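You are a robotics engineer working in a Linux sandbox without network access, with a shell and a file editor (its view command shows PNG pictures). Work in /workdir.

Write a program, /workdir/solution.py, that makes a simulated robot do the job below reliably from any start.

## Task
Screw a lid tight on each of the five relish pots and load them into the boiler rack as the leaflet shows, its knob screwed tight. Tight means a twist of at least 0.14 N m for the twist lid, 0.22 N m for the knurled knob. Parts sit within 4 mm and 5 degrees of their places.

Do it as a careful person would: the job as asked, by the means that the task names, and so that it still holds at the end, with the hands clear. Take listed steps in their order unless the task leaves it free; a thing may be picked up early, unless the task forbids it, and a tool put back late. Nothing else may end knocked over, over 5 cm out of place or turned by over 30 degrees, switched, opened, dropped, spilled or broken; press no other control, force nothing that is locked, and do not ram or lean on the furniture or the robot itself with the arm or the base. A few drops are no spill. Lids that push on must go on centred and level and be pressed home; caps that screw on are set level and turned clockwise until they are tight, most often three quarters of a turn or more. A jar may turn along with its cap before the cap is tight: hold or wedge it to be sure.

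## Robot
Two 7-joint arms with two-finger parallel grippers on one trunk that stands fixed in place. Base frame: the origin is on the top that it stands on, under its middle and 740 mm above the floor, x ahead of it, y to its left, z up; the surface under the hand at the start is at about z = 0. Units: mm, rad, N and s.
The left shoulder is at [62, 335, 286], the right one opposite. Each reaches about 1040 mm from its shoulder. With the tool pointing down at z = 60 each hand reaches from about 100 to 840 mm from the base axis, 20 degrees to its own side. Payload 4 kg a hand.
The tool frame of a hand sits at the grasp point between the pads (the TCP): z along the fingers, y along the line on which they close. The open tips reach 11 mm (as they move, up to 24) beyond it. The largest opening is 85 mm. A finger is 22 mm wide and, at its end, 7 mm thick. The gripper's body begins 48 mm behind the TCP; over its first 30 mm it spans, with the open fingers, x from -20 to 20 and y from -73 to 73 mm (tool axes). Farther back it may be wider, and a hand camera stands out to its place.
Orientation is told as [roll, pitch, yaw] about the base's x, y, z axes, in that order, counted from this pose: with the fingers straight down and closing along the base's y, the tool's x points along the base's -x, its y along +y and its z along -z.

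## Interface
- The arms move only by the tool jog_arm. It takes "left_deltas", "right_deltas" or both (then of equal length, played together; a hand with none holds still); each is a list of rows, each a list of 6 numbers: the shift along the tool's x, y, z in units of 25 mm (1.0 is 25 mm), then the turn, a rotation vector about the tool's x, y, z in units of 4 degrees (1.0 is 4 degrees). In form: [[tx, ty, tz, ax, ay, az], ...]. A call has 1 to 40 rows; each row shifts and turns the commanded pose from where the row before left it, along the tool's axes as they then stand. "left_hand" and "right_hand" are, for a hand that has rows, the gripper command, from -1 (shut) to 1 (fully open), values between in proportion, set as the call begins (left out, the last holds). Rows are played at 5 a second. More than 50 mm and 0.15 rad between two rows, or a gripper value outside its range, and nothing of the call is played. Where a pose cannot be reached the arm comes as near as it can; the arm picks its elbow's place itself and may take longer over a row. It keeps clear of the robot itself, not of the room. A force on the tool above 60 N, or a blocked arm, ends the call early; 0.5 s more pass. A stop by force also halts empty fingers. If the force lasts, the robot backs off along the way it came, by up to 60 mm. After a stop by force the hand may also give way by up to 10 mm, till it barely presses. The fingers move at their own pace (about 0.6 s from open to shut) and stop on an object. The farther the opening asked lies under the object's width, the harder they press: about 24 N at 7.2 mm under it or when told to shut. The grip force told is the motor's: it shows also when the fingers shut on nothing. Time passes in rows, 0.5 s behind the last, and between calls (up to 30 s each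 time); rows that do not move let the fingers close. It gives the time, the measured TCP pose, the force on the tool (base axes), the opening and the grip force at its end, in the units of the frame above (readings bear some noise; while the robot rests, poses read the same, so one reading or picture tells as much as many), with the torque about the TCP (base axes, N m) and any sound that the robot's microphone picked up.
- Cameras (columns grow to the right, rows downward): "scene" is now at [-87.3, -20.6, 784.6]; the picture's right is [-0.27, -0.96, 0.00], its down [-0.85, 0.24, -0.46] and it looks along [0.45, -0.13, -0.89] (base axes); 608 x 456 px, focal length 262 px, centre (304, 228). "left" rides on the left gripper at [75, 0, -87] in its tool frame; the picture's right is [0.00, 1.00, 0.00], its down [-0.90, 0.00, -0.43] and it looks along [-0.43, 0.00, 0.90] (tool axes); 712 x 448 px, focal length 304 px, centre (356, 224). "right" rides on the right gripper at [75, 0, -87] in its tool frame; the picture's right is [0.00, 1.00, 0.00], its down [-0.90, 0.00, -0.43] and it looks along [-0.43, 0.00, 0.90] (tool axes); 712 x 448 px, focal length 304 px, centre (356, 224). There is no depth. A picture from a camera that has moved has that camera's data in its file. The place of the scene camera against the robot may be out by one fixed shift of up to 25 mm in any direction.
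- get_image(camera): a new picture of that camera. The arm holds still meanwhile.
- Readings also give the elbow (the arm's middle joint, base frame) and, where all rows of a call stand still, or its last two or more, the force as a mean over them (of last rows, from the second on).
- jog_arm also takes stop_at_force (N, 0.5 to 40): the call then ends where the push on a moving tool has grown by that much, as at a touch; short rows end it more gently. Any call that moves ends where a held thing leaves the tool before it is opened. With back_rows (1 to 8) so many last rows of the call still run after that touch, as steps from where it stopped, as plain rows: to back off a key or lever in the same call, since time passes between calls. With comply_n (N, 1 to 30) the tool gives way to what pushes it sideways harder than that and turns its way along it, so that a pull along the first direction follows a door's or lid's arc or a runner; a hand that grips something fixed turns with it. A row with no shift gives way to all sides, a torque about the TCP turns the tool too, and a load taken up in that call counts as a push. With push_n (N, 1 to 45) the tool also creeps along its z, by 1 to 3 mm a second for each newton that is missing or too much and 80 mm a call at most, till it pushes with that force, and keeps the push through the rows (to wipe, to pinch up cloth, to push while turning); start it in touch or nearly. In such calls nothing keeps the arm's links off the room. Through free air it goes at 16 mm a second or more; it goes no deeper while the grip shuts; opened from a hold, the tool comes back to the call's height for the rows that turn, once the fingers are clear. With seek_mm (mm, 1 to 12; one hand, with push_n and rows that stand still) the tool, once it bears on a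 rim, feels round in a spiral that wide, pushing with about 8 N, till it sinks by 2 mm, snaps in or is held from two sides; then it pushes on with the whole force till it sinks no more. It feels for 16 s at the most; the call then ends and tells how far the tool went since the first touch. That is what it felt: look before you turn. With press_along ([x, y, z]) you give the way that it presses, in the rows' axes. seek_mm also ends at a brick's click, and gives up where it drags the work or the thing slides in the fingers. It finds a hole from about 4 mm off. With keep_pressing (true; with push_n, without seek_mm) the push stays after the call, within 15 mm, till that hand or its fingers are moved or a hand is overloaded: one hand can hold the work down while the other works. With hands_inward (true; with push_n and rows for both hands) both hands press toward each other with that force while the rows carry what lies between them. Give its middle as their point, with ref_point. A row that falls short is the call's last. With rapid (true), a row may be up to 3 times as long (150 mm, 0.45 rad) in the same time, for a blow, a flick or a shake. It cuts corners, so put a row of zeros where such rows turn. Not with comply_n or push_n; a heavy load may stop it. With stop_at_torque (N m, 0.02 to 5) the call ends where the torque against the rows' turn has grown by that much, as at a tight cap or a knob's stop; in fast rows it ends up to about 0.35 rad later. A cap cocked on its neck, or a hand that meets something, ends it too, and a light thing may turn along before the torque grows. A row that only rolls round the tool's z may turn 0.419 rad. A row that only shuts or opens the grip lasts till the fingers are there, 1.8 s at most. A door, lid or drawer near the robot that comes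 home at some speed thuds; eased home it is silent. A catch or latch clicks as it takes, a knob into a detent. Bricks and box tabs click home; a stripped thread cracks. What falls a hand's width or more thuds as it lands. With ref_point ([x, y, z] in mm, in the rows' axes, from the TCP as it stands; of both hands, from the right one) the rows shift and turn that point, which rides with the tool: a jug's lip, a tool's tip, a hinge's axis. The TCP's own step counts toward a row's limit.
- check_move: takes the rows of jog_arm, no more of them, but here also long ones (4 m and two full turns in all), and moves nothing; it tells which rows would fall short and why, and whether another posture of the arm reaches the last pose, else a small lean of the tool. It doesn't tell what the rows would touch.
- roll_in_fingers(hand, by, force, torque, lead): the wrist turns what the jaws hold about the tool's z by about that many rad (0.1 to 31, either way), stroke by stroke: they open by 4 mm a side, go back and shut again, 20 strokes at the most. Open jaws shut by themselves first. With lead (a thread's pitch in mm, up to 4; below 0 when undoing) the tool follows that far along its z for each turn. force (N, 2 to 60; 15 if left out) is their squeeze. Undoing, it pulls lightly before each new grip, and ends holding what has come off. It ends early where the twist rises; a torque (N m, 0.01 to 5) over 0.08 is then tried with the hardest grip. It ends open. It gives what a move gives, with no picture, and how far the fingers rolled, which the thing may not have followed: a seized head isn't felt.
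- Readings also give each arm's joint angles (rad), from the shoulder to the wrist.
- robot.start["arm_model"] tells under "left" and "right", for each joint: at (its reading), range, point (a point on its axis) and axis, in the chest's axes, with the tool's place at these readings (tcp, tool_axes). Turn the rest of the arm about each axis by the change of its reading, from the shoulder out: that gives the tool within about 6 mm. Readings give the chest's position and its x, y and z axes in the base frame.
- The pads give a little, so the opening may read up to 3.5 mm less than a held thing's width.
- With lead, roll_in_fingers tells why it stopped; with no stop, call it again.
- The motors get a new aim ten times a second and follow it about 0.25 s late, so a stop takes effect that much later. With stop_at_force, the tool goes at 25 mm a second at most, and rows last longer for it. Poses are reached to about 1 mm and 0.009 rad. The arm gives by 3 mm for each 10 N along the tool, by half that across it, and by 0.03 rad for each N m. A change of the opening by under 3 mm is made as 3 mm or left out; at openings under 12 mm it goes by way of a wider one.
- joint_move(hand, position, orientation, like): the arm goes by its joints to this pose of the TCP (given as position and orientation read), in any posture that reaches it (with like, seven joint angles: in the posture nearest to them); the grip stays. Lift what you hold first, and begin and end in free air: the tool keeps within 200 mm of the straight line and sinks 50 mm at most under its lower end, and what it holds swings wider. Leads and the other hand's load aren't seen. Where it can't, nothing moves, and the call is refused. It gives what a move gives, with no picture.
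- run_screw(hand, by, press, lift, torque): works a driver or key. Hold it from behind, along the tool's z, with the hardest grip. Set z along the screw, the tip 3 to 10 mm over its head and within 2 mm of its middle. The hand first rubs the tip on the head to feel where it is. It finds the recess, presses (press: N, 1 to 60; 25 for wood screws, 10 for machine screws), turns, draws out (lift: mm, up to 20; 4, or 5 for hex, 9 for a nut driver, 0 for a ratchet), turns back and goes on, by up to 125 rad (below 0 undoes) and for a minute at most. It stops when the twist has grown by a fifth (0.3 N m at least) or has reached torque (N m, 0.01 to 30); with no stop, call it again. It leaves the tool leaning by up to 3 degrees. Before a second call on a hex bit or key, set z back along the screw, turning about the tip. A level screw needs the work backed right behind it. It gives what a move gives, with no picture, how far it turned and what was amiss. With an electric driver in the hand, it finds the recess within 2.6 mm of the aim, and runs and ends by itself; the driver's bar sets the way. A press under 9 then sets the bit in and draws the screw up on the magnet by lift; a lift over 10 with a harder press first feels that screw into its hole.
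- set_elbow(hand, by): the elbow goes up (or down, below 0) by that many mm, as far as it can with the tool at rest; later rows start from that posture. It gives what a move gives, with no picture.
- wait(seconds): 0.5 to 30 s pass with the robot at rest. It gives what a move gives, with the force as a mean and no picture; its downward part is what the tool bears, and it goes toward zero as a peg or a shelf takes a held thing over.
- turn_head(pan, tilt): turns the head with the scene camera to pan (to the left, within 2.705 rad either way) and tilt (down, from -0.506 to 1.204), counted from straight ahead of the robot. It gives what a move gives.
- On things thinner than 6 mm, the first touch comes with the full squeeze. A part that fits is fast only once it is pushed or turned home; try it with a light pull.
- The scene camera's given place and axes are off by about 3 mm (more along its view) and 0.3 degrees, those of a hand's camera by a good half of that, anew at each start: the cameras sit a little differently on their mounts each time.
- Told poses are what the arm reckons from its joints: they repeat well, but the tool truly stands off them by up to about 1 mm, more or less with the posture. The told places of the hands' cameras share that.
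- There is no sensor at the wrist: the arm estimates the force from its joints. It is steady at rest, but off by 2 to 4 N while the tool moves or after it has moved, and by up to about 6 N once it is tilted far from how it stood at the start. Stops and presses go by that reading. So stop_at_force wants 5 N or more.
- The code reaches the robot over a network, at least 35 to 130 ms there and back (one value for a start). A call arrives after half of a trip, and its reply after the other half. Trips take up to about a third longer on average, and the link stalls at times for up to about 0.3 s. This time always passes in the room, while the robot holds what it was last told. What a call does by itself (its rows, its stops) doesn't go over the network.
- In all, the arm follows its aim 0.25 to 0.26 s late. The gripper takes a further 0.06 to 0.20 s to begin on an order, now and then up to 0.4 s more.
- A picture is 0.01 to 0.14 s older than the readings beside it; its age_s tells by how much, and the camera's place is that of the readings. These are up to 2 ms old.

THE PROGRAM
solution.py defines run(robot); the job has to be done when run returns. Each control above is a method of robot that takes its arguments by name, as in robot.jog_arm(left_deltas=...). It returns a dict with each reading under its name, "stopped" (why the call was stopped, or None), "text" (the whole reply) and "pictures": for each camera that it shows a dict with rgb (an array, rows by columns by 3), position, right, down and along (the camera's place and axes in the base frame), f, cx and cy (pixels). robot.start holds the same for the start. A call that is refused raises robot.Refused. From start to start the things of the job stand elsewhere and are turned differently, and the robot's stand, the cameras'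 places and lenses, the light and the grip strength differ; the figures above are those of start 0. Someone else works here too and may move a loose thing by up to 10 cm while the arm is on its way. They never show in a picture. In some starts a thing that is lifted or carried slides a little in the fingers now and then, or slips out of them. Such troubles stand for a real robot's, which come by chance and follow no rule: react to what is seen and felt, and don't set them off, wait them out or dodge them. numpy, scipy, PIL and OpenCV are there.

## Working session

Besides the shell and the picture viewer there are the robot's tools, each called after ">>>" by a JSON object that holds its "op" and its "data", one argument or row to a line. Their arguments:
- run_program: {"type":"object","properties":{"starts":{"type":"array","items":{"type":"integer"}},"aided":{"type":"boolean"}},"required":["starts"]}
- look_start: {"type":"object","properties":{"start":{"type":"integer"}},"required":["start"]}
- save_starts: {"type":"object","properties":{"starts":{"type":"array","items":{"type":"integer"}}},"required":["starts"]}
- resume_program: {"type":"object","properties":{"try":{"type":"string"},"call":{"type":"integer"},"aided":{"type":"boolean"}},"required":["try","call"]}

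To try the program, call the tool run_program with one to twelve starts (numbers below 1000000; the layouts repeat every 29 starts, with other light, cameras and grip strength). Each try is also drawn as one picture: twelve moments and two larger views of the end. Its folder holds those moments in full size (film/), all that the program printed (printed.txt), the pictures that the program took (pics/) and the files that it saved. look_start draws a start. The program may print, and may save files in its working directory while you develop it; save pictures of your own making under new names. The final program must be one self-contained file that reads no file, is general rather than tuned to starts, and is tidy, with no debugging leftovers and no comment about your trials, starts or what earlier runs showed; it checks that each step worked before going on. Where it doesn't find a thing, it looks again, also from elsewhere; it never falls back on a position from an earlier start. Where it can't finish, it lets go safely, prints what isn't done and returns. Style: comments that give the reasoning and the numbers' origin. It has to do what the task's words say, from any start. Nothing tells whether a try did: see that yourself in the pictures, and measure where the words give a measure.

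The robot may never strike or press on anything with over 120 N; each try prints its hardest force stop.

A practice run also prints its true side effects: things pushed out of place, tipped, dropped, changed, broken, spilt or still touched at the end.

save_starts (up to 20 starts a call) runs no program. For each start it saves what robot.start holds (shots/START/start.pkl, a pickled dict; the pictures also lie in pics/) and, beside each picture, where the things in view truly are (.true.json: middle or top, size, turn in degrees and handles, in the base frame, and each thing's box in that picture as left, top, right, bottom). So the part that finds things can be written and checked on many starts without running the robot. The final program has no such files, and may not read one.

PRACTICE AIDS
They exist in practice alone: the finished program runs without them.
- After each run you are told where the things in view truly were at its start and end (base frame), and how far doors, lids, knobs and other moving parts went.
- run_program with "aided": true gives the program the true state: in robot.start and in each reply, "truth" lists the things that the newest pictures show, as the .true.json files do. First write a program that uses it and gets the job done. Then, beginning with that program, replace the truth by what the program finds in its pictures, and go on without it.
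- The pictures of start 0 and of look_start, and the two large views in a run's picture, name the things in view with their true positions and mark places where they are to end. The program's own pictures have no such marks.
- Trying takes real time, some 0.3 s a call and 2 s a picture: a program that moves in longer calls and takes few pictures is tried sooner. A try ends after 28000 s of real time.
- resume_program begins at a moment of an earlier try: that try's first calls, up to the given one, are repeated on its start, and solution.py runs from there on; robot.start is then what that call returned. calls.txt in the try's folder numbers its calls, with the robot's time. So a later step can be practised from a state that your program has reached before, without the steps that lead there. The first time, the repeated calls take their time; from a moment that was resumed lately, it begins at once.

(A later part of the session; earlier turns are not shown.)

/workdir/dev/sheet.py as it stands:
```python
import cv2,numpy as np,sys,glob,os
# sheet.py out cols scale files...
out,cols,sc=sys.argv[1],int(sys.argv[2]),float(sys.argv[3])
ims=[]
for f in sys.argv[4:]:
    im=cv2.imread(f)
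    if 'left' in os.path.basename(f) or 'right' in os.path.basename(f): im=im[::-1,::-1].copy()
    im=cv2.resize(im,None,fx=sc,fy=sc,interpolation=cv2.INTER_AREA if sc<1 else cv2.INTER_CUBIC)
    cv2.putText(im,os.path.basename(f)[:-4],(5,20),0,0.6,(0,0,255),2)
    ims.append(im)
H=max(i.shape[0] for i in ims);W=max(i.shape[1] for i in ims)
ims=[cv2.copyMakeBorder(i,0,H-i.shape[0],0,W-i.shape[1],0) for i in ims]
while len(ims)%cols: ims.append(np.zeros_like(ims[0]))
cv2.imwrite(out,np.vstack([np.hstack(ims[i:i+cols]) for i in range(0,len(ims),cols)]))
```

```bash
cd /workdir && cat lay.py && python lay.py && ls runs && cat solution.py | tail -60
```

```text
import json,pickle,numpy as np
for s in range(29):
    th={}
    for c in ['scene','left','right']:
        for t in json.load(open(f'shots/{s}/pics/000_{c}.true.json'))['things']:
            th[(t['name'],tuple(t['centre']))]=t
    d=pickle.load(open(f'shots/{s}/start.pkl','rb'))
    print('START',s,'L',d['left_position'],'R',d['right_position'],'head',d['head pan, tilt'],'chest',d['chest position'], 'f',[d['pictures'][c]['f'] for c in ['scene','left','right']])
    by={}
    for (n,c),t in th.items(): by.setdefault(n,[]).append(t)
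    for n in sorted(by):
        print('   ',n,len(by[n]),by[n][0]['size'],[(int(t['centre'][0]),int(t['centre'][1]),int(t['centre'][2]),int(t['yaw']),t['tilt']) for t in by[n]])
START 0 L [543.3, 25.7, 333.7] R [472.8, -451.7, 356.1] head [-0.276, 1.087] chest [-0.0, 0.0, 285.8] f [261.5, 304.2, 304.2]
    boiler rack 1 [188.0, 188.0, 103.0] [(322, -142, 52, 90, 0)]
    clamp disc 1 [139.0, 139.0, 18.0] [(244, 269, 9, 6, 0)]
    knurled knob 1 [36.0, 36.0, 33.0] [(376, -448, 17, 135, 0)]
    leaflet 1 [420.0, 193.0, 265.0] [(559, -183, 133, -96, 0)]
    relish pot 5 [54.0, 54.0, 68.0] [(56, 117, 34, 158, 0), (192, 95, 34, -95, 0), (216, 6, 34, -175, 0), (364, 52, 34, 19, 0), (399, 172, 34, 111, 0)]
    ring divider 1 [169.0, 165.0, 52.0] [(282, -618, 26, -124, 0)]
    twist lid 4 [53.0, 53.0, 11.0] [(165, -186, 6, 83, 0), (374, -323, 6, -80, 0), (84, -219, 6, 166, 0), (248, -360, 6, 116, 0)]
START 1 L [452.1, 303.0, 299.1] R [369.1, -72.3, 360.3] head [0.216, 1.178] chest [0.0, -0.1, 285.6] f [233.4, 304.2, 304.2]
    boiler rack 1 [188.0, 188.0, 103.0] [(360, 132, 52, 83, 0)]
    clamp disc 1 [139.0, 139.0, 18.0] [(430, 548, 9, -165, 0)]
    knurled knob 1 [36.0, 36.0, 33.0] [(160, 112, 17, -71, 0)]
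    leaflet 1 [420.0, 193.0, 265.0] [(633, 117, 133, -105, 0)]
    relish pot 5 [54.0, 54.0, 68.0] [(340, 318, 34, 168, 0), (443, 281, 34, -91, 0), (223, 601, 34, -98, 0), (445, 402, 34, 46, 0), (149, 206, 34, 81, 0)]
    ring divider 1 [169.0, 165.0, 52.0] [(324, -335, 26, -90, 0)]
    twist lid 5 [53.0, 53.0, 11.0] [(257, -192, 6, -165, 0), (124, -204, 6, 109, 0), (151, -89, 6, 141, 0), (260, -80, 6, -126, 0), (413, -71, 6, -90, 0)]
START 2 L [412.6, 203.1, 290.5] R [427.0, -170.9, 326.1] head [-0.037, 1.052] chest [-0.1, -0.1, 285.6] f [227.8, 304.2, 304.2]
    boiler rack 1 [188.0, 188.0, 103.0] [(530, 50, 52, 180, 0)]
    clamp disc 1 [139.0, 139.0, 18.0] [(964, -162, 9, 158, 0)]
    knurled knob 1 [36.0, 36.0, 33.0] [(292, 42, 17, -90, 0)]
    leaflet 1 [420.0, 193.0, 265.0] [(460, -266, 133, 179, 0)]
    relish pot 5 [54.0, 54.0, 68.0] [(763, 295, 34, 140, 0), (644, 207, 34, 14, 0), (957, 224, 34, 8, 0), (729, -119, 34, -17, 0), (787, 56, 34, -83, 0)]
    ring divider 1 [169.0, 165.0, 52.0] [(144, 145, 26, 90, 0)]
    twist lid 5 [53.0, 53.0, 11.0] [(505, 249, 6, -118, 0), (457, -92, 6, 75, 0), (591, -111, 6, -69, 0), (272, 166, 6, 100, 0), (192, -134, 6, -101, 0)]
START 3 L [440.4, 134.9, 290.0] R [425.3, -177.0, 349.9] head [0.056, 1.045] chest [0.0, 0.2, 285.8] f [238.8, 304.2, 304.2]
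    boiler rack 1 [188.0, 188.0, 103.0] [(470, -50, 52, 0, 0)]
    clamp disc 1 [139.0, 139.0, 18.0] [(131, 108, 9, 2, 0)]
    knurled knob 1 [36.0, 36.0, 33.0] [(494, 102, 17, -170, 0)]
    leaflet 1 [420.0, 193.0, 265.0] [(447, 266, 133, -1, 0)]
    relish pot 5 [54.0, 54.0, 68.0] [(418, -291, 34, -52, 0), (534, -199, 34, 166, 0), (207, -224, 34, -8, 0), (307, -134, 34, 93, 0), (291, 21, 34, 10, 0)]
    ring divider 1 [169.0, 165.0, 52.0] [(868, -165, 26, -119, 0)]
    twist lid 5 [53.0, 53.0, 11.0] [(628, -273, 6, 20, 0), (611, -101, 6, -85, 0), (629, 11, 6, 57, 0), (744, 2, 6, -12, 0), (787, 93, 6, -176, 0)]
START 4 L [537.1, 83.6, 312.5] R [425.9, -337.4, 291.9] head [0.056, 1.117] chest [-0.0, -0.0, 285.8] f [294.5, 304.2, 304.2]
    boiler rack 1 [188.0, 188.0, 103.0] [(493, -44, 52, -3, 0)]
    clamp disc 1 [139.0, 139.0, 18.0] [(44, 136, 9, 85, 0)]
    knurled knob 1 [36.0, 36.0, 33.0] [(682, 133, 17, 22, 0)]
    leaflet 1 [420.0, 193.0, 265.0] [(413, 255, 133, 15, 0)]
    relish pot 5 [54.0, 54.0, 68.0] [(331, -76, 34, -62, 0), (195, -91, 34, -99, 0), (341, 30, 34, 52, 0), (335, -196, 34, 125, 0), (97, -92, 34, 146, 0)]
    ring divider 1 [169.0, 165.0, 52.0] [(885, -68, 26, 76, 0)]
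    twist lid 5 [53.0, 53.0, 11.0] [(547, -288, 6, -51, 0), (615, -192, 6, 113, 0), (657, -88, 6, -161, 0), (684, -280, 6, 103, 0), (701, -4, 6, -178, 0)]
START 5 L [482.2, 250.0, 280.5] R [430.9, -161.1, 311.6] head [-0.271, 1.161] chest [0.0, -0.0, 285.7] f [309.0, 304.2, 304.2]
    boiler rack 1 [188.0, 188.0, 103.0] [(262, -22, 52, -89, 0)]
    clamp disc 1 [139.0, 139.0, 18.0] [(401, 356, 9, 27, 0)]
    knurled knob 1 [36.0, 36.0, 33.0] [(308, -285, 17, 75, 0)]
    leaflet 1 [420.0, 193.0, 265.0] [(559, -47, 133, -87, 0)]
    relish pot 5 [54.0, 54.0, 68.0] [(14, 104, 34, -132, 0), (159, 209, 34, -73, 0), (245, 246, 34, -16, 0), (104, 84, 34, -67, 0), (271, 121, 34, 89, 0)]
    ring divider 1 [169.0, 165.0, 52.0] [(139, -496, 26, -107, 0)]
    twist lid 5 [53.0, 53.0, 11.0] [(85, -148, 6, -74, 0), (82, -57, 6, -175, 0), (402, -64, 6, -82, 0), (271, -183, 6, 127, 0), (366, -209, 6, 168, 0)]
START 6 L [412.2, 354.3, 367.5] R [375.6, -2.9, 288.7] head [0.429, 1.023] chest [0.2, -0.0, 285.8] f [315.9, 304.2, 304.2]
    boiler rack 1 [188.0, 188.0, 103.0] [(529, 246, 52, 2, 0)]
    clamp disc 1 [139.0, 139.0, 18.0] [(947, 72, 9, 155, 0)]
    knurled knob 1 [36.0, 36.0, 33.0] [(268, 122, 17, -163, 0)]
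    leaflet 1 [420.0, 193.0, 265.0] [(626, -161, 133, 176, 0)]
    relish pot 5 [54.0, 54.0, 68.0] [(597, 70, 34, 75, 0), (695, 274, 34, -6, 0), (806, 313, 34, -173, 0), (693, 125, 34, 158, 0), (965, 306, 34, -68, 0)]
    ring divider 1 [169.0, 165.0, 52.0] [(123, 184, 26, 178, 0)]
    twist lid 5 [53.0, 53.0, 11.0] [(332, 370, 6, -164, 0), (359, 16, 6, 68, 0), (350, 165, 6, -171, 0), (452, 392, 6, -171, 0), (478, 35, 6, 56, 0)]
START 7 L [458.3, -38.6, 389.4] R [411.7, -355.4, 311.4] head [-0.204, 1.183] chest [0.1, 0.1, 285.7] f [304.5, 304.2, 304.2]
    boiler rack 1 [188.0, 188.0, 103.0] [(337, -141, 52, -84, 0)]
    clamp disc 1 [139.0, 139.0, 18.0] [(358, 302, 9, 0, 0)]
    knurled knob 1 [36.0, 36.0, 33.0] [(493, -375, 17, 7, 0)]
    leaflet 1 [420.0, 193.0, 265.0] [(605, -99, 133, -82, 0)]
    relish pot 5 [54.0, 54.0, 68.0] [(323, 163, 34, 148, 0), (367, 43, 34, -8, 0), (91, 231, 34, -114, 0), (141, 23, 34, 9, 0), (191, 137, 34, 142, 0)]
    ring divider 1 [169.0, 165.0, 52.0] [(416, -551, 26, -165, 0)]
    twist lid 5 [53.0, 53.0, 11.0] [(258, -461, 6, -102, 0), (191, -328, 6, -124, 0), (273, -323, 6, -87, 0), (101, -128, 6, 161, 0), (358, -332, 6, 161, 0)]
START 8 L [431.5, 158.0, 292.5] R [415.8, -195.7, 363.2] head [-0.003, 1.07] chest [-0.1, -0.0, 285.6] f [232.7, 304.2, 304.2]
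    boiler rack 1 [188.0, 188.0, 103.0] [(204, 7, 52, -2, 0)]
    clamp disc 1 [139.0, 139.0, 18.0] [(443, 407, 9, -114, 0)]
    knurled knob 1 [36.0, 36.0, 33.0] [(247, -266, 17, 4, 0)]
    leaflet 1 [420.0, 193.0, 265.0] [(633, 16, 133, -92, 0)]
    relish pot 5 [54.0, 54.0, 68.0] [(396, 246, 34, -94, 0), (297, 236, 34, -32, 0), (279, 335, 34, 173, 0), (416, 121, 34, -123, 0), (140, 208, 34, -31, 0)]
    ring divider 1 [169.0, 165.0, 52.0] [(440, -408, 26, 120, 0)]
    twist lid 5 [53.0, 53.0, 11.0] [(406, -2, 6, 143, 0), (152, -298, 6, -95, 0), (243, -430, 6, -175, 0), (313, -204, 6, 8, 0), (124, -174, 6, -148, 0)]
START 9 L [485.9, 243.2, 328.3] R [428.6, -165.2, 373.3] head [0.257, 1.201] chest [-0.0, 0.1, 285.7] f [282.5, 304.2, 304.2]
    boiler rack 1 [188.0, 188.0, 103.0] [(336, 80, 52, 92, 0)]
    clamp disc 1 [139.0, 139.0, 18.0] [(802, -43, 9, -72, 0)]
    knurled knob 1 [36.0, 36.0, 33.0] [(204, -74, 17, 106, 0)]
    leaflet 1 [420.0, 193.0, 265.0] [(431, -254, 133, -180, 0)]
    relish pot 5 [54.0, 54.0, 68.0] [(636, 242, 34, -68, 0), (687, 109, 34, 26, 0), (529, 170, 34, -31, 0), (587, -9, 34, 3, 0), (406, -81, 34, -121, 0)]
    ring divider 1 [169.0, 165.0, 52.0] [(-114, 168, 26, 24, 0)]
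    twist lid 5 [53.0, 53.0, 11.0] [(273, 236, 6, 155, 0), (112, -182, 6, -16, 0), (141, 242, 6, -74, 0), (155, 159, 6, 111, 0), (307, -81, 6, -85, 0)]
START 10 L [543.3, 8.6, 325.3] R [418.3, -347.4, 290.8] head [-0.293, 1.018] chest [-0.1, -0.0, 285.7] f [287.0, 304.2, 304.2]
    boiler rack 1 [188.0, 188.0, 103.0] [(499, -189, 52, 17, 0)]
    clamp disc 1 [139.0, 139.0, 18.0] [(221, 65, 9, 40, 0)]
    knurled knob 1 [36.0, 36.0, 33.0] [(751, 23, 17, -25, 0)]
    leaflet 1 [420.0, 193.0, 265.0] [(580, 211, 133, -5, 0)]
    relish pot 5 [54.0, 54.0, 68.0] [(485, 0, 34, 103, 0), (77, -70, 34, 8, 0), (387, -15, 34, 9, 0), (177, -295, 34, -90, 0), (272, -212, 34, 42, 0)]
    ring divider 1 [169.0, 165.0, 52.0] [(956, -89, 26, -92, 0)]
    twist lid 5 [53.0, 53.0, 11.0] [(685, -267, 6, 142, 0), (785, -223, 6, -48, 0), (585, 16, 6, -11, 0), (678, -144, 6, 90, 0), (752, -106, 6, 102, 0)]
START 11 L [450.1, 94.0, 319.2] R [378.6, -261.7, 346.0] head [-0.319, 1.133] chest [-0.0, 0.1, 285.8] f [229.9, 304.2, 304.2]
    boiler rack 1 [188.0, 188.0, 103.0] [(265, -98, 52, -89, 0)]
    clamp disc 1 [139.0, 139.0, 18.0] [(309, 303, 9, -94, 0)]
    knurled knob 1 [36.0, 36.0, 33.0] [(336, -519, 17, 78, 0)]
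    leaflet 1 [420.0, 193.0, 265.0] [(627, -200, 133, -87, 0)]
    relish pot 5 [54.0, 54.0, 68.0] [(207, 81, 34, 86, 0), (181, 306, 34, -68, 0), (464, -90, 34, 82, 0), (253, 162, 34, 7, 0), (339, 83, 34, -56, 0)]
    ring divider 1 [169.0, 165.0, 52.0] [(144, -538, 26, 64, 0)]
    twist lid 5 [53.0, 53.0, 11.0] [(221, -280, 6, 90, 0), (320, -265, 6, 50, 0), (426, -279, 6, -130, 0), (377, -410, 6, 58, 0), (41, -190, 6, -15, 0)]
START 12 L [448.2, 104.9, 296.1] R [382.8, -255.3, 387.9] head [-0.157, 1.098] chest [0.1, 0.0, 285.6] f [279.2, 304.2, 304.2]
    boiler rack 1 [188.0, 188.0, 103.0] [(220, -128, 52, 159, 0)]
    clamp disc 1 [139.0, 139.0, 18.0] [(359, 367, 9, 134, 0)]
    knurled knob 1 [36.0, 36.0, 33.0] [(450, -191, 17, -41, 0)]
    leaflet 1 [420.0, 193.0, 265.0] [(615, -59, 133, -86, 0)]
    relish pot 5 [54.0, 54.0, 68.0] [(310, 61, 34, -117, 0), (398, 164, 34, 116, 0), (163, 60, 34, -170, 0), (290, 179, 34, -78, 0), (172, 202, 34, 131, 0)]
    ring divider 1 [169.0, 165.0, 52.0] [(386, -547, 26, 154, 0)]
    twist lid 5 [53.0, 53.0, 11.0] [(35, -166, 6, 65, 0), (239, -308, 6, 32, 0), (457, -388, 6, 174, 0), (450, -270, 6, 147, 0), (394, -44, 6, -167, 0)]
START 13 L [495.1, 369.7, 332.6] R [371.9, -56.3, 349.9] head [-0.063, 1.168] chest [-0.1, 0.2, 285.8] f [290.4, 304.2, 304.2]
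    boiler rack 1 [188.0, 188.0, 103.0] [(327, 17, 52, -95, 0)]
    clamp disc 1 [139.0, 139.0, 18.0] [(310, 445, 9, 88, 0)]
    knurled knob 1 [36.0, 36.0, 33.0] [(426, -259, 17, -17, 0)]
    leaflet 1 [420.0, 193.0, 265.0] [(612, -57, 133, -88, 0)]
    relish pot 5 [54.0, 54.0, 68.0] [(169, 443, 34, -49, 0), (292, 260, 34, 44, 0), (58, 208, 34, -25, 0), (184, 178, 34, 74, 0), (422, 207, 34, 44, 0)]
    ring divider 1 [169.0, 165.0, 52.0] [(273, -433, 26, -43, 0)]
    twist lid 5 [53.0, 53.0, 11.0] [(302, -135, 6, -70, 0), (111, 37, 6, -179, 0), (307, -261, 6, -17, 0), (76, -95, 6, 36, 0), (403, -174, 6, -72, 0)]
START 14 L [465.4, 459.9, 321.8] R [452.3, -82.8, 306.5] head [0.424, 1.112] chest [-0.0, 0.1, 285.8] f [248.5, 304.2, 304.2]
    boiler rack 1 [188.0, 188.0, 103.0] [(430, 50, 52, 180, 0)]
    clamp disc 1 [139.0, 139.0, 18.0] [(870, -49, 9, 179, 0)]
    knurled knob 1 [36.0, 36.0, 33.0] [(395, -101, 17, -46, 0)]
    leaflet 1 [420.0, 193.0, 265.0] [(452, -273, 133, 175, 0)]
    relish pot 5 [54.0, 54.0, 68.0] [(637, -39, 34, -122, 0), (766, 307, 34, 161, 0), (754, 136, 34, -172, 0), (470, -97, 34, 74, 0), (453, 251, 34, 115, 0)]
    ring divider 1 [169.0, 165.0, 52.0] [(-4, 150, 26, 176, 0)]
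    twist lid 5 [53.0, 53.0, 11.0] [(342, 196, 6, -172, 0), (187, 106, 6, 178, 0), (209, 250, 6, 101, 0), (265, 72, 6, 164, 0), (245, -21, 6, 96, 0)]
START 15 L [353.9, 293.6, 353.5] R [442.8, -123.3, 339.0] head [0.154, 1.075] chest [-0.2, 0.1, 285.8] f [245.3, 304.2, 304.2]
    boiler rack 1 [188.0, 188.0, 103.0] [(300, 80, 52, -90, 0)]
    clamp disc 1 [139.0, 139.0, 18.0] [(483, 548, 9, 54, 0)]
    knurled knob 1 [36.0, 36.0, 33.0] [(454, -80, 17, 156, 0)]
    leaflet 1 [420.0, 193.0, 265.0] [(621, 143, 133, -97, 0)]
    relish pot 4 [54.0, 54.0, 68.0] [(421, 339, 34, -54, 0), (109, 90, 34, 136, 0), (452, 223, 34, -90, 0), (149, 216, 34, 89, 0)]
    ring divider 1 [169.0, 165.0, 52.0] [(365, -324, 26, 136, 0)]
    twist lid 5 [53.0, 53.0, 11.0] [(91, -25, 6, -96, 0), (137, -203, 6, 155, 0), (282, -76, 6, -157, 0), (365, -102, 6, -90, 0), (448, 71, 6, -12, 0)]
START 16 L [366.2, 85.3, 356.8] R [453.6, -298.7, 343.4] head [-0.257, 1.0] chest [0.2, 0.2, 285.8] f [291.7, 304.2, 304.2]
    boiler rack 1 [188.0, 188.0, 103.0] [(470, -50, 52, 0, 0)]
    clamp disc 1 [139.0, 139.0, 18.0] [(148, 73, 9, -171, 0)]
    knurled knob 1 [36.0, 36.0, 33.0] [(884, 111, 17, -162, 0)]
    leaflet 1 [420.0, 193.0, 265.0] [(480, 287, 133, -5, 0)]
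    relish pot 5 [54.0, 54.0, 68.0] [(302, -164, 34, -158, 0), (516, 111, 34, -135, 0), (61, -106, 34, 169, 0), (281, 19, 34, -96, 0), (236, -288, 34, -69, 0)]
    ring divider 1 [169.0, 165.0, 52.0] [(900, -216, 26, -70, 0)]
    twist lid 5 [53.0, 53.0, 11.0] [(701, -41, 6, 65, 0), (497, -205, 6, 107, 0), (833, -18, 6, -125, 0), (665, -211, 6, 141, 0), (635, 114, 6, 2, 0)]
START 17 L [341.6, 509.1, 381.4] R [452.3, 81.7, 326.9] head [0.166, 1.087] chest [0.1, 0.1, 285.8] f [241.9, 304.2, 304.2]
    boiler rack 1 [188.0, 188.0, 103.0] [(300, 80, 52, -90, 0)]
    clamp disc 1 [139.0, 139.0, 18.0] [(335, 545, 9, -76, 0)]
    knurled knob 1 [36.0, 36.0, 33.0] [(147, -91, 17, 135, 0)]
    leaflet 1 [420.0, 193.0, 265.0] [(629, 111, 133, -93, 0)]
    relish pot 5 [54.0, 54.0, 68.0] [(251, 371, 34, -97, 0), (335, 280, 34, 123, 0), (480, 434, 34, 110, 0), (383, 376, 34, -46, 0), (193, 524, 34, -43, 0)]
    ring divider 1 [169.0, 165.0, 52.0] [(431, -326, 26, -50, 0)]
    twist lid 5 [53.0, 53.0, 11.0] [(451, -34, 6, -66, 0), (354, -157, 6, -11, 0), (365, -62, 6, 173, 0), (140, -1, 6, 50, 0), (442, 219, 6, 76, 0)]
START 18 L [540.9, 51.2, 333.8] R [369.9, -273.3, 333.2] head [-0.422, 1.201] chest [0.1, -0.0, 285.9] f [241.4, 304.2, 304.2]
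    boiler rack 1 [188.0, 188.0, 103.0] [(358, -137, 52, 179, 0)]
    clamp disc 1 [139.0, 139.0, 18.0] [(463, 188, 9, -179, 0)]
    knurled knob 1 [36.0, 36.0, 33.0] [(162, -362, 17, 170, 0)]
    leaflet 1 [420.0, 193.0, 265.0] [(627, -177, 133, -92, 0)]
    relish pot 5 [54.0, 54.0, 68.0] [(191, 57, 34, -87, 0), (272, 168, 34, -99, 0), (435, 15, 34, -158, 0), (146, 158, 34, 171, 0), (338, 38, 34, -12, 0)]
    ring divider 1 [169.0, 165.0, 52.0] [(370, -549, 26, -109, 0)]
    twist lid 4 [53.0, 53.0, 11.0] [(136, -241, 6, 0, 0), (123, -133, 6, 117, 0), (408, -378, 6, -84, 0), (316, -300, 6, -52, 0)]
START 19 L [454.2, 71.2, 388.9] R [373.3, -268.6, 377.7] head [-0.223, 1.201] chest [-0.1, 0.0, 285.8] f [290.4, 304.2, 304.2]
    boiler rack 1 [188.0, 188.0, 103.0] [(297, -153, 52, 91, 0)]
    clamp disc 1 [139.0, 139.0, 18.0] [(231, 371, 9, 14, 0)]
    knurled knob 1 [36.0, 36.0, 33.0] [(340, -346, 17, 39, 0)]
    leaflet 1 [420.0, 193.0, 265.0] [(629, -143, 133, -78, 0)]
    relish pot 5 [54.0, 54.0, 68.0] [(218, 23, 34, -39, 0), (65, 187, 34, -152, 0), (194, 171, 34, -90, 0), (403, 93, 34, 83, 0), (283, 179, 34, -131, 0)]
    ring divider 1 [169.0, 165.0, 52.0] [(270, -561, 26, 146, 0)]
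    twist lid 5 [53.0, 53.0, 11.0] [(245, -318, 6, -150, 0), (149, -216, 6, -64, 0), (164, -353, 6, -174, 0), (433, -349, 6, -57, 0), (444, -257, 6, -170, 0)]
START 20 L [504.0, 448.0, 303.6] R [372.1, -52.7, 326.4] head [0.14, 1.096] chest [0.2, 0.1, 286.0] f [296.4, 304.2, 304.2]
    boiler rack 1 [188.0, 188.0, 103.0] [(477, 80, 52, -179, 0)]
    clamp disc 1 [139.0, 139.0, 18.0] [(946, -1, 9, -166, 0)]
    knurled knob 1 [36.0, 36.0, 33.0] [(249, -1, 17, 106, 0)]
    leaflet 1 [420.0, 193.0, 265.0] [(472, -214, 133, -177, 0)]
    relish pot 5 [54.0, 54.0, 68.0] [(631, 5, 34, 174, 0), (718, 260, 34, 125, 0), (774, 62, 34, 58, 0), (762, -102, 34, 64, 0), (627, 255, 34, -52, 0)]
    ring divider 1 [169.0, 165.0, 52.0] [(43, 158, 26, -12, 0)]
    twist lid 5 [53.0, 53.0, 11.0] [(315, 116, 6, 100, 0), (193, 77, 6, -16, 0), (284, 195, 6, 176, 0), (188, -151, 6, 27, 0), (326, -3, 6, -149, 0)]
START 21 L [363.9, 94.7, 375.1] R [471.4, -271.6, 284.7] head [-0.208, 1.045] chest [0.1, -0.0, 285.6] f [304.1, 304.2, 304.2]
    boiler rack 1 [188.0, 188.0, 103.0] [(470, -50, 52, 0, 0)]
    clamp disc 1 [139.0, 139.0, 18.0] [(90, 161, 9, 163, 0)]
    knurled knob 1 [36.0, 36.0, 33.0] [(610, 89, 17, 41, 0)]
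    leaflet 1 [420.0, 193.0, 265.0] [(546, 262, 133, 0, 0)]
    relish pot 5 [54.0, 54.0, 68.0] [(311, -125, 34, -111, 0), (-1, -100, 34, 76, 0), (87, -81, 34, -108, 0), (279, -36, 34, -23, 0), (311, -316, 34, 111, 0)]
    ring divider 1 [169.0, 165.0, 52.0] [(912, -102, 26, -83, 0)]
    twist lid 5 [53.0, 53.0, 11.0] [(543, -221, 6, 148, 0), (863, 81, 6, -131, 0), (715, -128, 6, -80, 0), (751, 35, 6, -164, 0), (274, 59, 6, -9, 0)]
START 22 L [397.6, 423.5, 352.4] R [371.8, 53.9, 283.3] head [0.206, 1.077] chest [-0.1, 0.0, 285.9] f [301.5, 304.2, 304.2]
    boiler rack 1 [188.0, 188.0, 103.0] [(336, 185, 52, -105, 0)]
    clamp disc 1 [139.0, 139.0, 18.0] [(453, 639, 9, -36, 0)]
    knurled knob 1 [36.0, 36.0, 33.0] [(400, 7, 17, -161, 0)]
    leaflet 1 [420.0, 193.0, 265.0] [(620, 240, 133, -84, 0)]
    relish pot 5 [54.0, 54.0, 68.0] [(444, 467, 34, 28, 0), (176, 369, 34, -13, 0), (431, 351, 34, -71, 0), (313, 373, 34, -71, 0), (330, 474, 34, 97, 0)]
    ring divider 1 [169.0, 165.0, 52.0] [(375, -293, 26, -32, 0)]
    twist lid 5 [53.0, 53.0, 11.0] [(134, 138, 6, 85, 0), (230, -77, 6, -70, 0), (131, 26, 6, 56, 0), (392, -69, 6, -86, 0), (312, -23, 6, -78, 0)]
START 23 L [316.5, 203.4, 386.4] R [443.7, -120.6, 314.0] head [0.152, 1.061] chest [0.1, -0.1, 285.8] f [236.6, 304.2, 304.2]
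    boiler rack 1 [188.0, 188.0, 103.0] [(523, 37, 52, -178, 0)]
    clamp disc 1 [139.0, 139.0, 18.0] [(896, -60, 9, 44, 0)]
    knurled knob 1 [36.0, 36.0, 33.0] [(523, 225, 17, -51, 0)]
    leaflet 1 [420.0, 193.0, 265.0] [(528, -285, 133, -173, 0)]
    relish pot 5 [54.0, 54.0, 68.0] [(624, 232, 34, 80, 0), (718, 239, 34, -96, 0), (901, 91, 34, 65, 0), (747, 71, 34, -110, 0), (694, -75, 34, 45, 0)]
    ring divider 1 [169.0, 165.0, 52.0] [(56, 166, 26, 169, 0)]
    twist lid 5 [53.0, 53.0, 11.0] [(428, 210, 6, -20, 0), (277, 147, 6, -168, 0), (367, 29, 6, 163, 0), (346, -72, 6, 180, 0), (255, -73, 6, 178, 0)]
START 24 L [339.9, 162.4, 382.9] R [468.6, -276.5, 336.3] head [0.209, 1.072] chest [0.2, 0.1, 285.6] f [269.3, 304.2, 304.2]
    boiler rack 1 [188.0, 188.0, 103.0] [(470, -65, 52, -2, 0)]
    clamp disc 1 [139.0, 139.0, 18.0] [(106, 154, 9, 56, 0)]
    knurled knob 1 [36.0, 36.0, 33.0] [(497, -298, 17, 122, 0)]
    leaflet 1 [420.0, 193.0, 265.0] [(444, 287, 133, -1, 0)]
    relish pot 5 [54.0, 54.0, 68.0] [(301, -37, 34, -17, 0), (385, -232, 34, 60, 0), (119, -186, 34, 140, 0), (107, -70, 34, 96, 0), (377, 85, 34, -61, 0)]
    ring divider 1 [169.0, 165.0, 52.0] [(889, -102, 26, -84, 0)]
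    twist lid 5 [53.0, 53.0, 11.0] [(619, -305, 6, -23, 0), (627, 60, 6, 90, 0), (526, 90, 6, -5, 0), (677, -44, 6, -176, 0), (745, 51, 6, -138, 0)]
START 25 L [454.7, 68.8, 388.8] R [378.2, -262.5, 348.8] head [0.012, 1.098] chest [0.1, -0.0, 285.8] f [250.4, 304.2, 304.2]
    boiler rack 1 [188.0, 188.0, 103.0] [(462, -61, 52, 3, 0)]
    clamp disc 1 [139.0, 139.0, 18.0] [(102, 190, 9, -7, 0)]
    knurled knob 1 [36.0, 36.0, 33.0] [(772, 68, 17, -124, 0)]
    leaflet 1 [420.0, 193.0, 265.0] [(502, 273, 133, 1, 0)]
    relish pot 5 [54.0, 54.0, 68.0] [(282, -245, 34, -92, 0), (147, -17, 34, -89, 0), (-8, -151, 34, -164, 0), (251, 29, 34, 0, 0), (294, -111, 34, 147, 0)]
    ring divider 1 [169.0, 165.0, 52.0] [(934, -44, 26, 31, 0)]
    twist lid 5 [53.0, 53.0, 11.0] [(649, -70, 6, -35, 0), (611, 118, 6, 57, 0), (428, 113, 6, 121, 0), (713, -219, 6, 153, 0), (485, -281, 6, 43, 0)]
START 26 L [359.9, 514.4, 363.4] R [371.6, 58.4, 296.8] head [0.337, 1.075] chest [0.1, -0.0, 285.7] f [272.7, 304.2, 304.2]
    boiler rack 1 [188.0, 188.0, 103.0] [(300, 180, 52, -90, 0)]
    clamp disc 1 [139.0, 139.0, 18.0] [(375, 586, 9, 179, 0)]
    knurled knob 1 [36.0, 36.0, 33.0] [(443, -64, 17, 65, 0)]
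    leaflet 1 [420.0, 193.0, 265.0] [(630, 172, 133, -91, 0)]
    relish pot 3 [54.0, 54.0, 68.0] [(161, 329, 34, 148, 0), (366, 410, 34, -87, 0), (253, 355, 34, 150, 0)]
    ring divider 1 [169.0, 165.0, 52.0] [(435, -210, 26, -99, 0)]
    twist lid 5 [53.0, 53.0, 11.0] [(221, -100, 6, -54, 0), (473, 43, 6, -110, 0), (303, -13, 6, 166, 0), (143, 237, 6, -98, 0), (179, 1, 6, -136, 0)]
START 27 L [435.7, 146.8, 359.2] R [423.2, -181.1, 321.4] head [-0.033, 1.119] chest [-0.0, 0.1, 285.8] f [239.7, 304.2, 304.2]
    boiler rack 1 [188.0, 188.0, 103.0] [(275, -17, 52, -97, 0)]
    clamp disc 1 [139.0, 139.0, 18.0] [(464, 392, 9, 25, 0)]
    knurled knob 1 [36.0, 36.0, 33.0] [(431, -108, 17, 166, 0)]
    leaflet 1 [420.0, 193.0, 265.0] [(638, -30, 133, -94, 0)]
    relish pot 5 [54.0, 54.0, 68.0] [(382, 208, 34, -89, 0), (263, 148, 34, -80, 0), (160, 308, 34, 108, 0), (294, 292, 34, 100, 0), (495, 245, 34, -122, 0)]
    ring divider 1 [169.0, 165.0, 52.0] [(444, -432, 26, 129, 0)]
    twist lid 5 [53.0, 53.0, 11.0] [(225, -339, 6, 179, 0), (149, -273, 6, -85, 0), (263, -180, 6, -108, 0), (400, -199, 6, -76, 0), (96, -73, 6, -108, 0)]
START 28 L [437.6, 139.1, 333.6] R [423.3, -180.6, 362.4] head [-0.084, 1.049] chest [0.1, -0.2, 285.9] f [239.7, 304.2, 304.2]
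    boiler rack 1 [188.0, 188.0, 103.0] [(501, -41, 52, 88, 0)]
    clamp disc 1 [139.0, 139.0, 18.0] [(114, -198, 9, 92, 0)]
    knurled knob 1 [36.0, 36.0, 33.0] [(663, -216, 17, 15, 0)]
    leaflet 1 [420.0, 193.0, 265.0] [(478, 205, 133, -6, 0)]
    relish pot 5 [54.0, 54.0, 68.0] [(260, -31, 34, -88, 0), (353, -131, 34, -66, 0), (266, -227, 34, 124, 0), (377, -280, 34, -56, 0), (183, 78, 34, -180, 0)]
    ring divider 1 [169.0, 165.0, 52.0] [(906, -132, 26, 82, 0)]
    twist lid 5 [53.0, 53.0, 11.0] [(628, -379, 6, 91, 0), (778, 90, 6, 45, 0), (479, -235, 6, -116, 0), (676, -125, 6, -72, 0), (672, -21, 6, -45, 0)]
002_start1
004_start0
005_start0
006_start27
007_start27
008_start27
009_start27
010_start27
011_start0
011_start1
011_start10
011_start11
011_start2
011_start3
011_start4
011_start5
011_start6
011_start7
011_start8
011_start9
012_start27
        for i in range(7):
            p=R@s.pt[i]+t;a=R@s.ax[i];P.append(p);A.append(a)
            Ri=Rot.from_rotvec(a*(q[i]-s.at[i])).as_matrix()
            R=Ri@R;t=Ri@(t-p)+p
        return R@s.tcp+t,R@s.R,np.array(P),np.array(A)
    def ik(s,p,R,q7=0.):
        d=p-309.5*R[:,2]-s.pt[1]
        q=np.array([np.arctan2(d[1],d[0])*s.ax[0][2],0.6,0,1.3,0,1.2,q7])
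        fr=[0,1,3,4,5,6]
        for it in range(60):
            t,Rt,P,A=s.fk(q)
            e=np.r_[(p-t)/300,Rot.from_matrix(R@Rt.T).as_rotvec()]
            if np.abs(e).max()<1e-4: break
            J=np.vstack([np.cross(A,t-P).T/300,A.T])[:,fr]
            dq=np.linalg.solve(J.T@J+1e-3*np.eye(6),J.T@e)
            q[fr]+=dq*min(1,0.5/np.abs(dq).max())
        q[6]=(q[6]+np.pi)%(2*np.pi)-np.pi
        return q,np.abs(e).max()
r=np.radians
class X(B):
    def __init__(s,robot):
        super().__init__(robot)
        s.kin=None
    def show(s,t,h):
        o=s.st; print('  ',t,o['clock'],o[h+'_position'],o[h+'_orientation'],'F',o[h+'_wrist_force'],'T',o[h+'_ft_torque'],'w',o[h+'_grip_width'],o[h+'_gripper_force'],(o['stopped'] or '')[:90],[l for l in o['text'].split('\n') if not l.startswith(('left','right','chest','clock','head','stopped'))])
    def az(s,h,p): return np.arctan2(p[1]-(335 if h=='left' else -335),p[0]-62)
    def grip(s,h,w,n=4):
        s.call('jog_arm',**{h+'_deltas':[[0]*6]*n,h+'_hand':float(np.clip(w/42.5-1,-1,1))}); s.show('grip %.1f'%w,h)
    def fine(s,h,p,R):
        s.go(h,p,R)
        s.call('wait',seconds=0.5)
        p0,R_0=s.pose(h)
        s.call('jog_arm',**{h+'_deltas':s.rows(p0,R_0,np.array(p,float),R)+[[0]*6]*2}); s.show('fine',h)
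    def truth(s,name):
        o=s.r.get_image(camera='scene')
        return [t for t in o['truth'] if t['name']==name]
    def rel(s,h,dz=0,turn=0,n=1,**k):
        o=s.call('jog_arm',**{h+'_deltas':[[0,0,dz/n/25,0,0,turn/n/4]]*n},**k); s.show('rel %s %s %s'%(dz,turn,k),h); return o
def tip(w): return 10.7+0.96*(np.sqrt(57.15**2-(37.6-(85-w)/2)**2)-43)
def run(robot):
    b=X(robot); h='right'
    pot=np.array([219.,-20])
    def near(c=pot,rad=20):
        T={t['name']:t for t in b.st['truth'] if np.hypot(*(np.array(t['centre'][:2])-c))<rad}
        l,p=T['twist lid'],T['relish pot']
        print('      lid',l['centre'],l['yaw'],l['tilt'],'pot',p['centre'],p['yaw'],'rel',(l['yaw']-p['yaw']+180)%360-180)
    robot.get_image(camera='right')
    b.grip(h,60); near()
    b.go(h,[219.5,-19.2,112])
    for N,w in ((20,36),(30,36),(40,36),(30,30)):
        print('PUSH',N,w)
        b.grip(h,w)
        b.rel(h,turn=-30,n=3)
        b.fine(h,[219.3,-19.2,101],b.pose(h)[1])
        b.rel(h,dz=8,n=6,stop_at_force=6)
        b.rel(h,n=6,push_n=N)
        for k in range(2):
            b.rel(h,turn=15,n=5,push_n=N); near()
        b.rel(h,dz=-16,n=3)
    robot.get_image(camera=h)
```

```bash
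cd /workdir && ls runs/005_start0/pics | grep png && cat runs/005_start0/calls.txt | cut -c1-200 | head -50; cat shots/0/pics/000_scene.true.json | head -60
```

```text
000_left.png
000_right.png
000_scene.png
006_left.png
008_left.png
013_left.png
016_left.png
018_left.png
026_right.png
028_right.png
030_right.png
035_right.png
038_right.png
043_right.png
045_right.png
050_right.png
053_right.png
055_right.png
1 2.6 s jog_arm
2 4.1 s jog_arm
3 5.9 s jog_arm
4 7.4 s jog_arm
5 7.5 s get_image
6 9.0 s jog_arm
7 9.1 s get_image
8 10.6 s jog_arm
9 13.3 s jog_arm
10 14.7 s jog_arm
11 14.8 s get_image
12 18.5 s jog_arm
13 18.6 s get_image
14 19.9 s jog_arm
15 20.0 s get_image
16 22.9 s jog_arm
17 24.6 s jog_arm
18 25.4 s jog_arm
19 28.5 s jog_arm
20 29.8 s jog_arm
21 29.9 s get_image
22 33.2 s jog_arm
23 33.3 s get_image
24 34.4 s jog_arm
25 34.5 s get_image
26 36.1 s jog_arm
27 38.7 s jog_arm
28 40.3 s jog_arm
29 40.4 s get_image
30 42.4 s jog_arm
31 42.5 s get_image
32 47.0 s jog_arm
33 49.6 s jog_arm
34 51.0 s jog_arm
35 51.1 s get_image
36 53.6 s jog_arm
37 53.8 s get_image
38 55.6 s jog_arm
39 58.6 s jog_arm
40 59.9 s jog_arm
41 60.0 s get_image
42 61.9 s jog_arm
43 62.0 s get_image
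44 63.0 s jog_arm
45 63.1 s get_image
{"time_s": 0.0, "things": [{"name": "boiler rack", "centre": [322.0, -142.0, 52.0], "size": [188.0, 188.0, 103.0], "yaw": 90.0, "tilt": 0, "foot_top_z": [0.0, 103.0], "box": [281, 197, 337, 246]}, {"name": "ring divider", "centre": [282.0, -618.0, 26.0], "size": [169.0, 165.0, 52.0], "yaw": -124.0, "tilt": 0, "foot_top_z": [0.0, 52.0], "box": [416, 187, 471, 209]}, {"name": "relish pot", "centre": [56.0, 117.0, 34.0], "size": [54.0, 54.0, 68.0], "yaw": 158.0, "tilt": 0, "foot_top_z": [0.0, 68.0], "box": [232, 309, 255, 333]}, {"name": "relish pot", "centre": [192.0, 95.0, 34.0], "size": [54.0, 54.0, 68.0], "yaw": -95.0, "tilt": 0, "foot_top_z": [0.0, 68.0], "box": [232, 260, 254, 284]}, {"name": "relish pot", "centre": [216.0, 6.0, 34.0], "size": [54.0, 54.0, 68.0], "yaw": -175.0, "tilt": 0, "foot_top_z": [0.0, 68.0], "box": [261, 246, 281, 269]}, {"name": "relish pot", "centre": [364.0, 52.0, 34.0], "size": [54.0, 54.0, 68.0], "yaw": 19.0, "tilt": 0, "foot_top_z": [0.0, 68.0], "box": [238, 207, 257, 231]}, {"name": "relish pot", "centre": [399.0, 172.0, 34.0], "size": [54.0, 54.0, 68.0], "yaw": 111.0, "tilt": 0, "foot_top_z": [0.0, 68.0], "box": [198, 208, 220, 230]}, {"name": "clamp disc", "centre": [244.0, 269.0, 9.0], "size": [139.0, 139.0, 18.0], "yaw": 6.0, "tilt": 0, "foot_top_z": [0.0, 18.0], "box": [163, 253, 209, 296]}, {"name": "twist lid", "centre": [165.0, -186.0, 6.0], "size": [53.0, 53.0, 11.0], "yaw": 83.0, "tilt": 0, "foot_top_z": [0.0, 11.0], "box": [328, 251, 344, 268]}, {"name": "twist lid", "centre": [374.0, -323.0, 6.0], "size": [53.0, 53.0, 11.0], "yaw": -80.0, "tilt": 0, "foot_top_z": [0.0, 11.0], "box": [346, 189, 361, 203]}, {"name": "twist lid", "centre": [84.0, -219.0, 6.0], "size": [53.0, 53.0, 11.0], "yaw":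 166.0, "tilt": 0, "foot_top_z": [0.0, 11.0], "box": [346, 272, 364, 290]}, {"name": "twist lid", "centre": [248.0, -360.0, 6.0], "size": [53.0, 53.0, 11.0], "yaw": 116.0, "tilt": 0, "foot_top_z": [0.0, 11.0], "box": [369, 216, 386, 231]}, {"name": "knurled knob", "centre": [376.0, -448.0, 17.0], "size": [36.0, 36.0, 33.0], "yaw": 135.0, "tilt": 0, "foot_top_z": [0.0, 33.0], "box": [382, 179, 394, 191]}, {"name": "leaflet", "centre": [559.0, -183.0, 133.0], "size": [420.0, 193.0, 265.0], "yaw": -96.0, "tilt": 0, "foot_top_z": [0.0, 265.0], "box": [227, 85, 366, 193]}]}
```

View /workdir/start0/pics/000_scene.png

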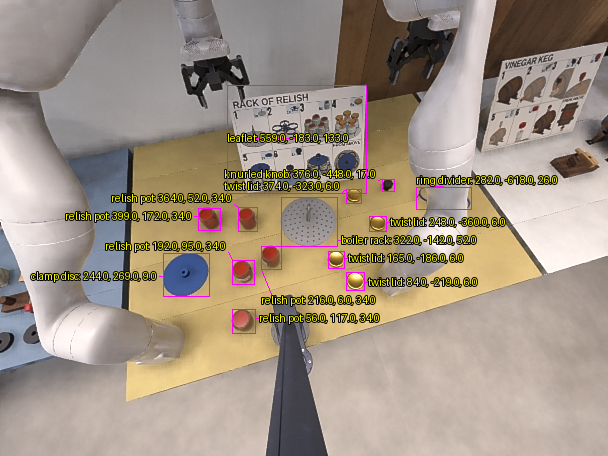

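```bash
cd /workdir && python dev/sheet.py v/a.png 3 0.8 runs/005_start0/pics/0{06,08,13,16,18}_left.png runs/005_start0/pics/0{26,28,30,35,38,43,45,50,53,55}_right.png; ls v
```

```text
a.png
b.png
sc0.png
sc1.png
sc2.png
sc3.png
sc4.png
```

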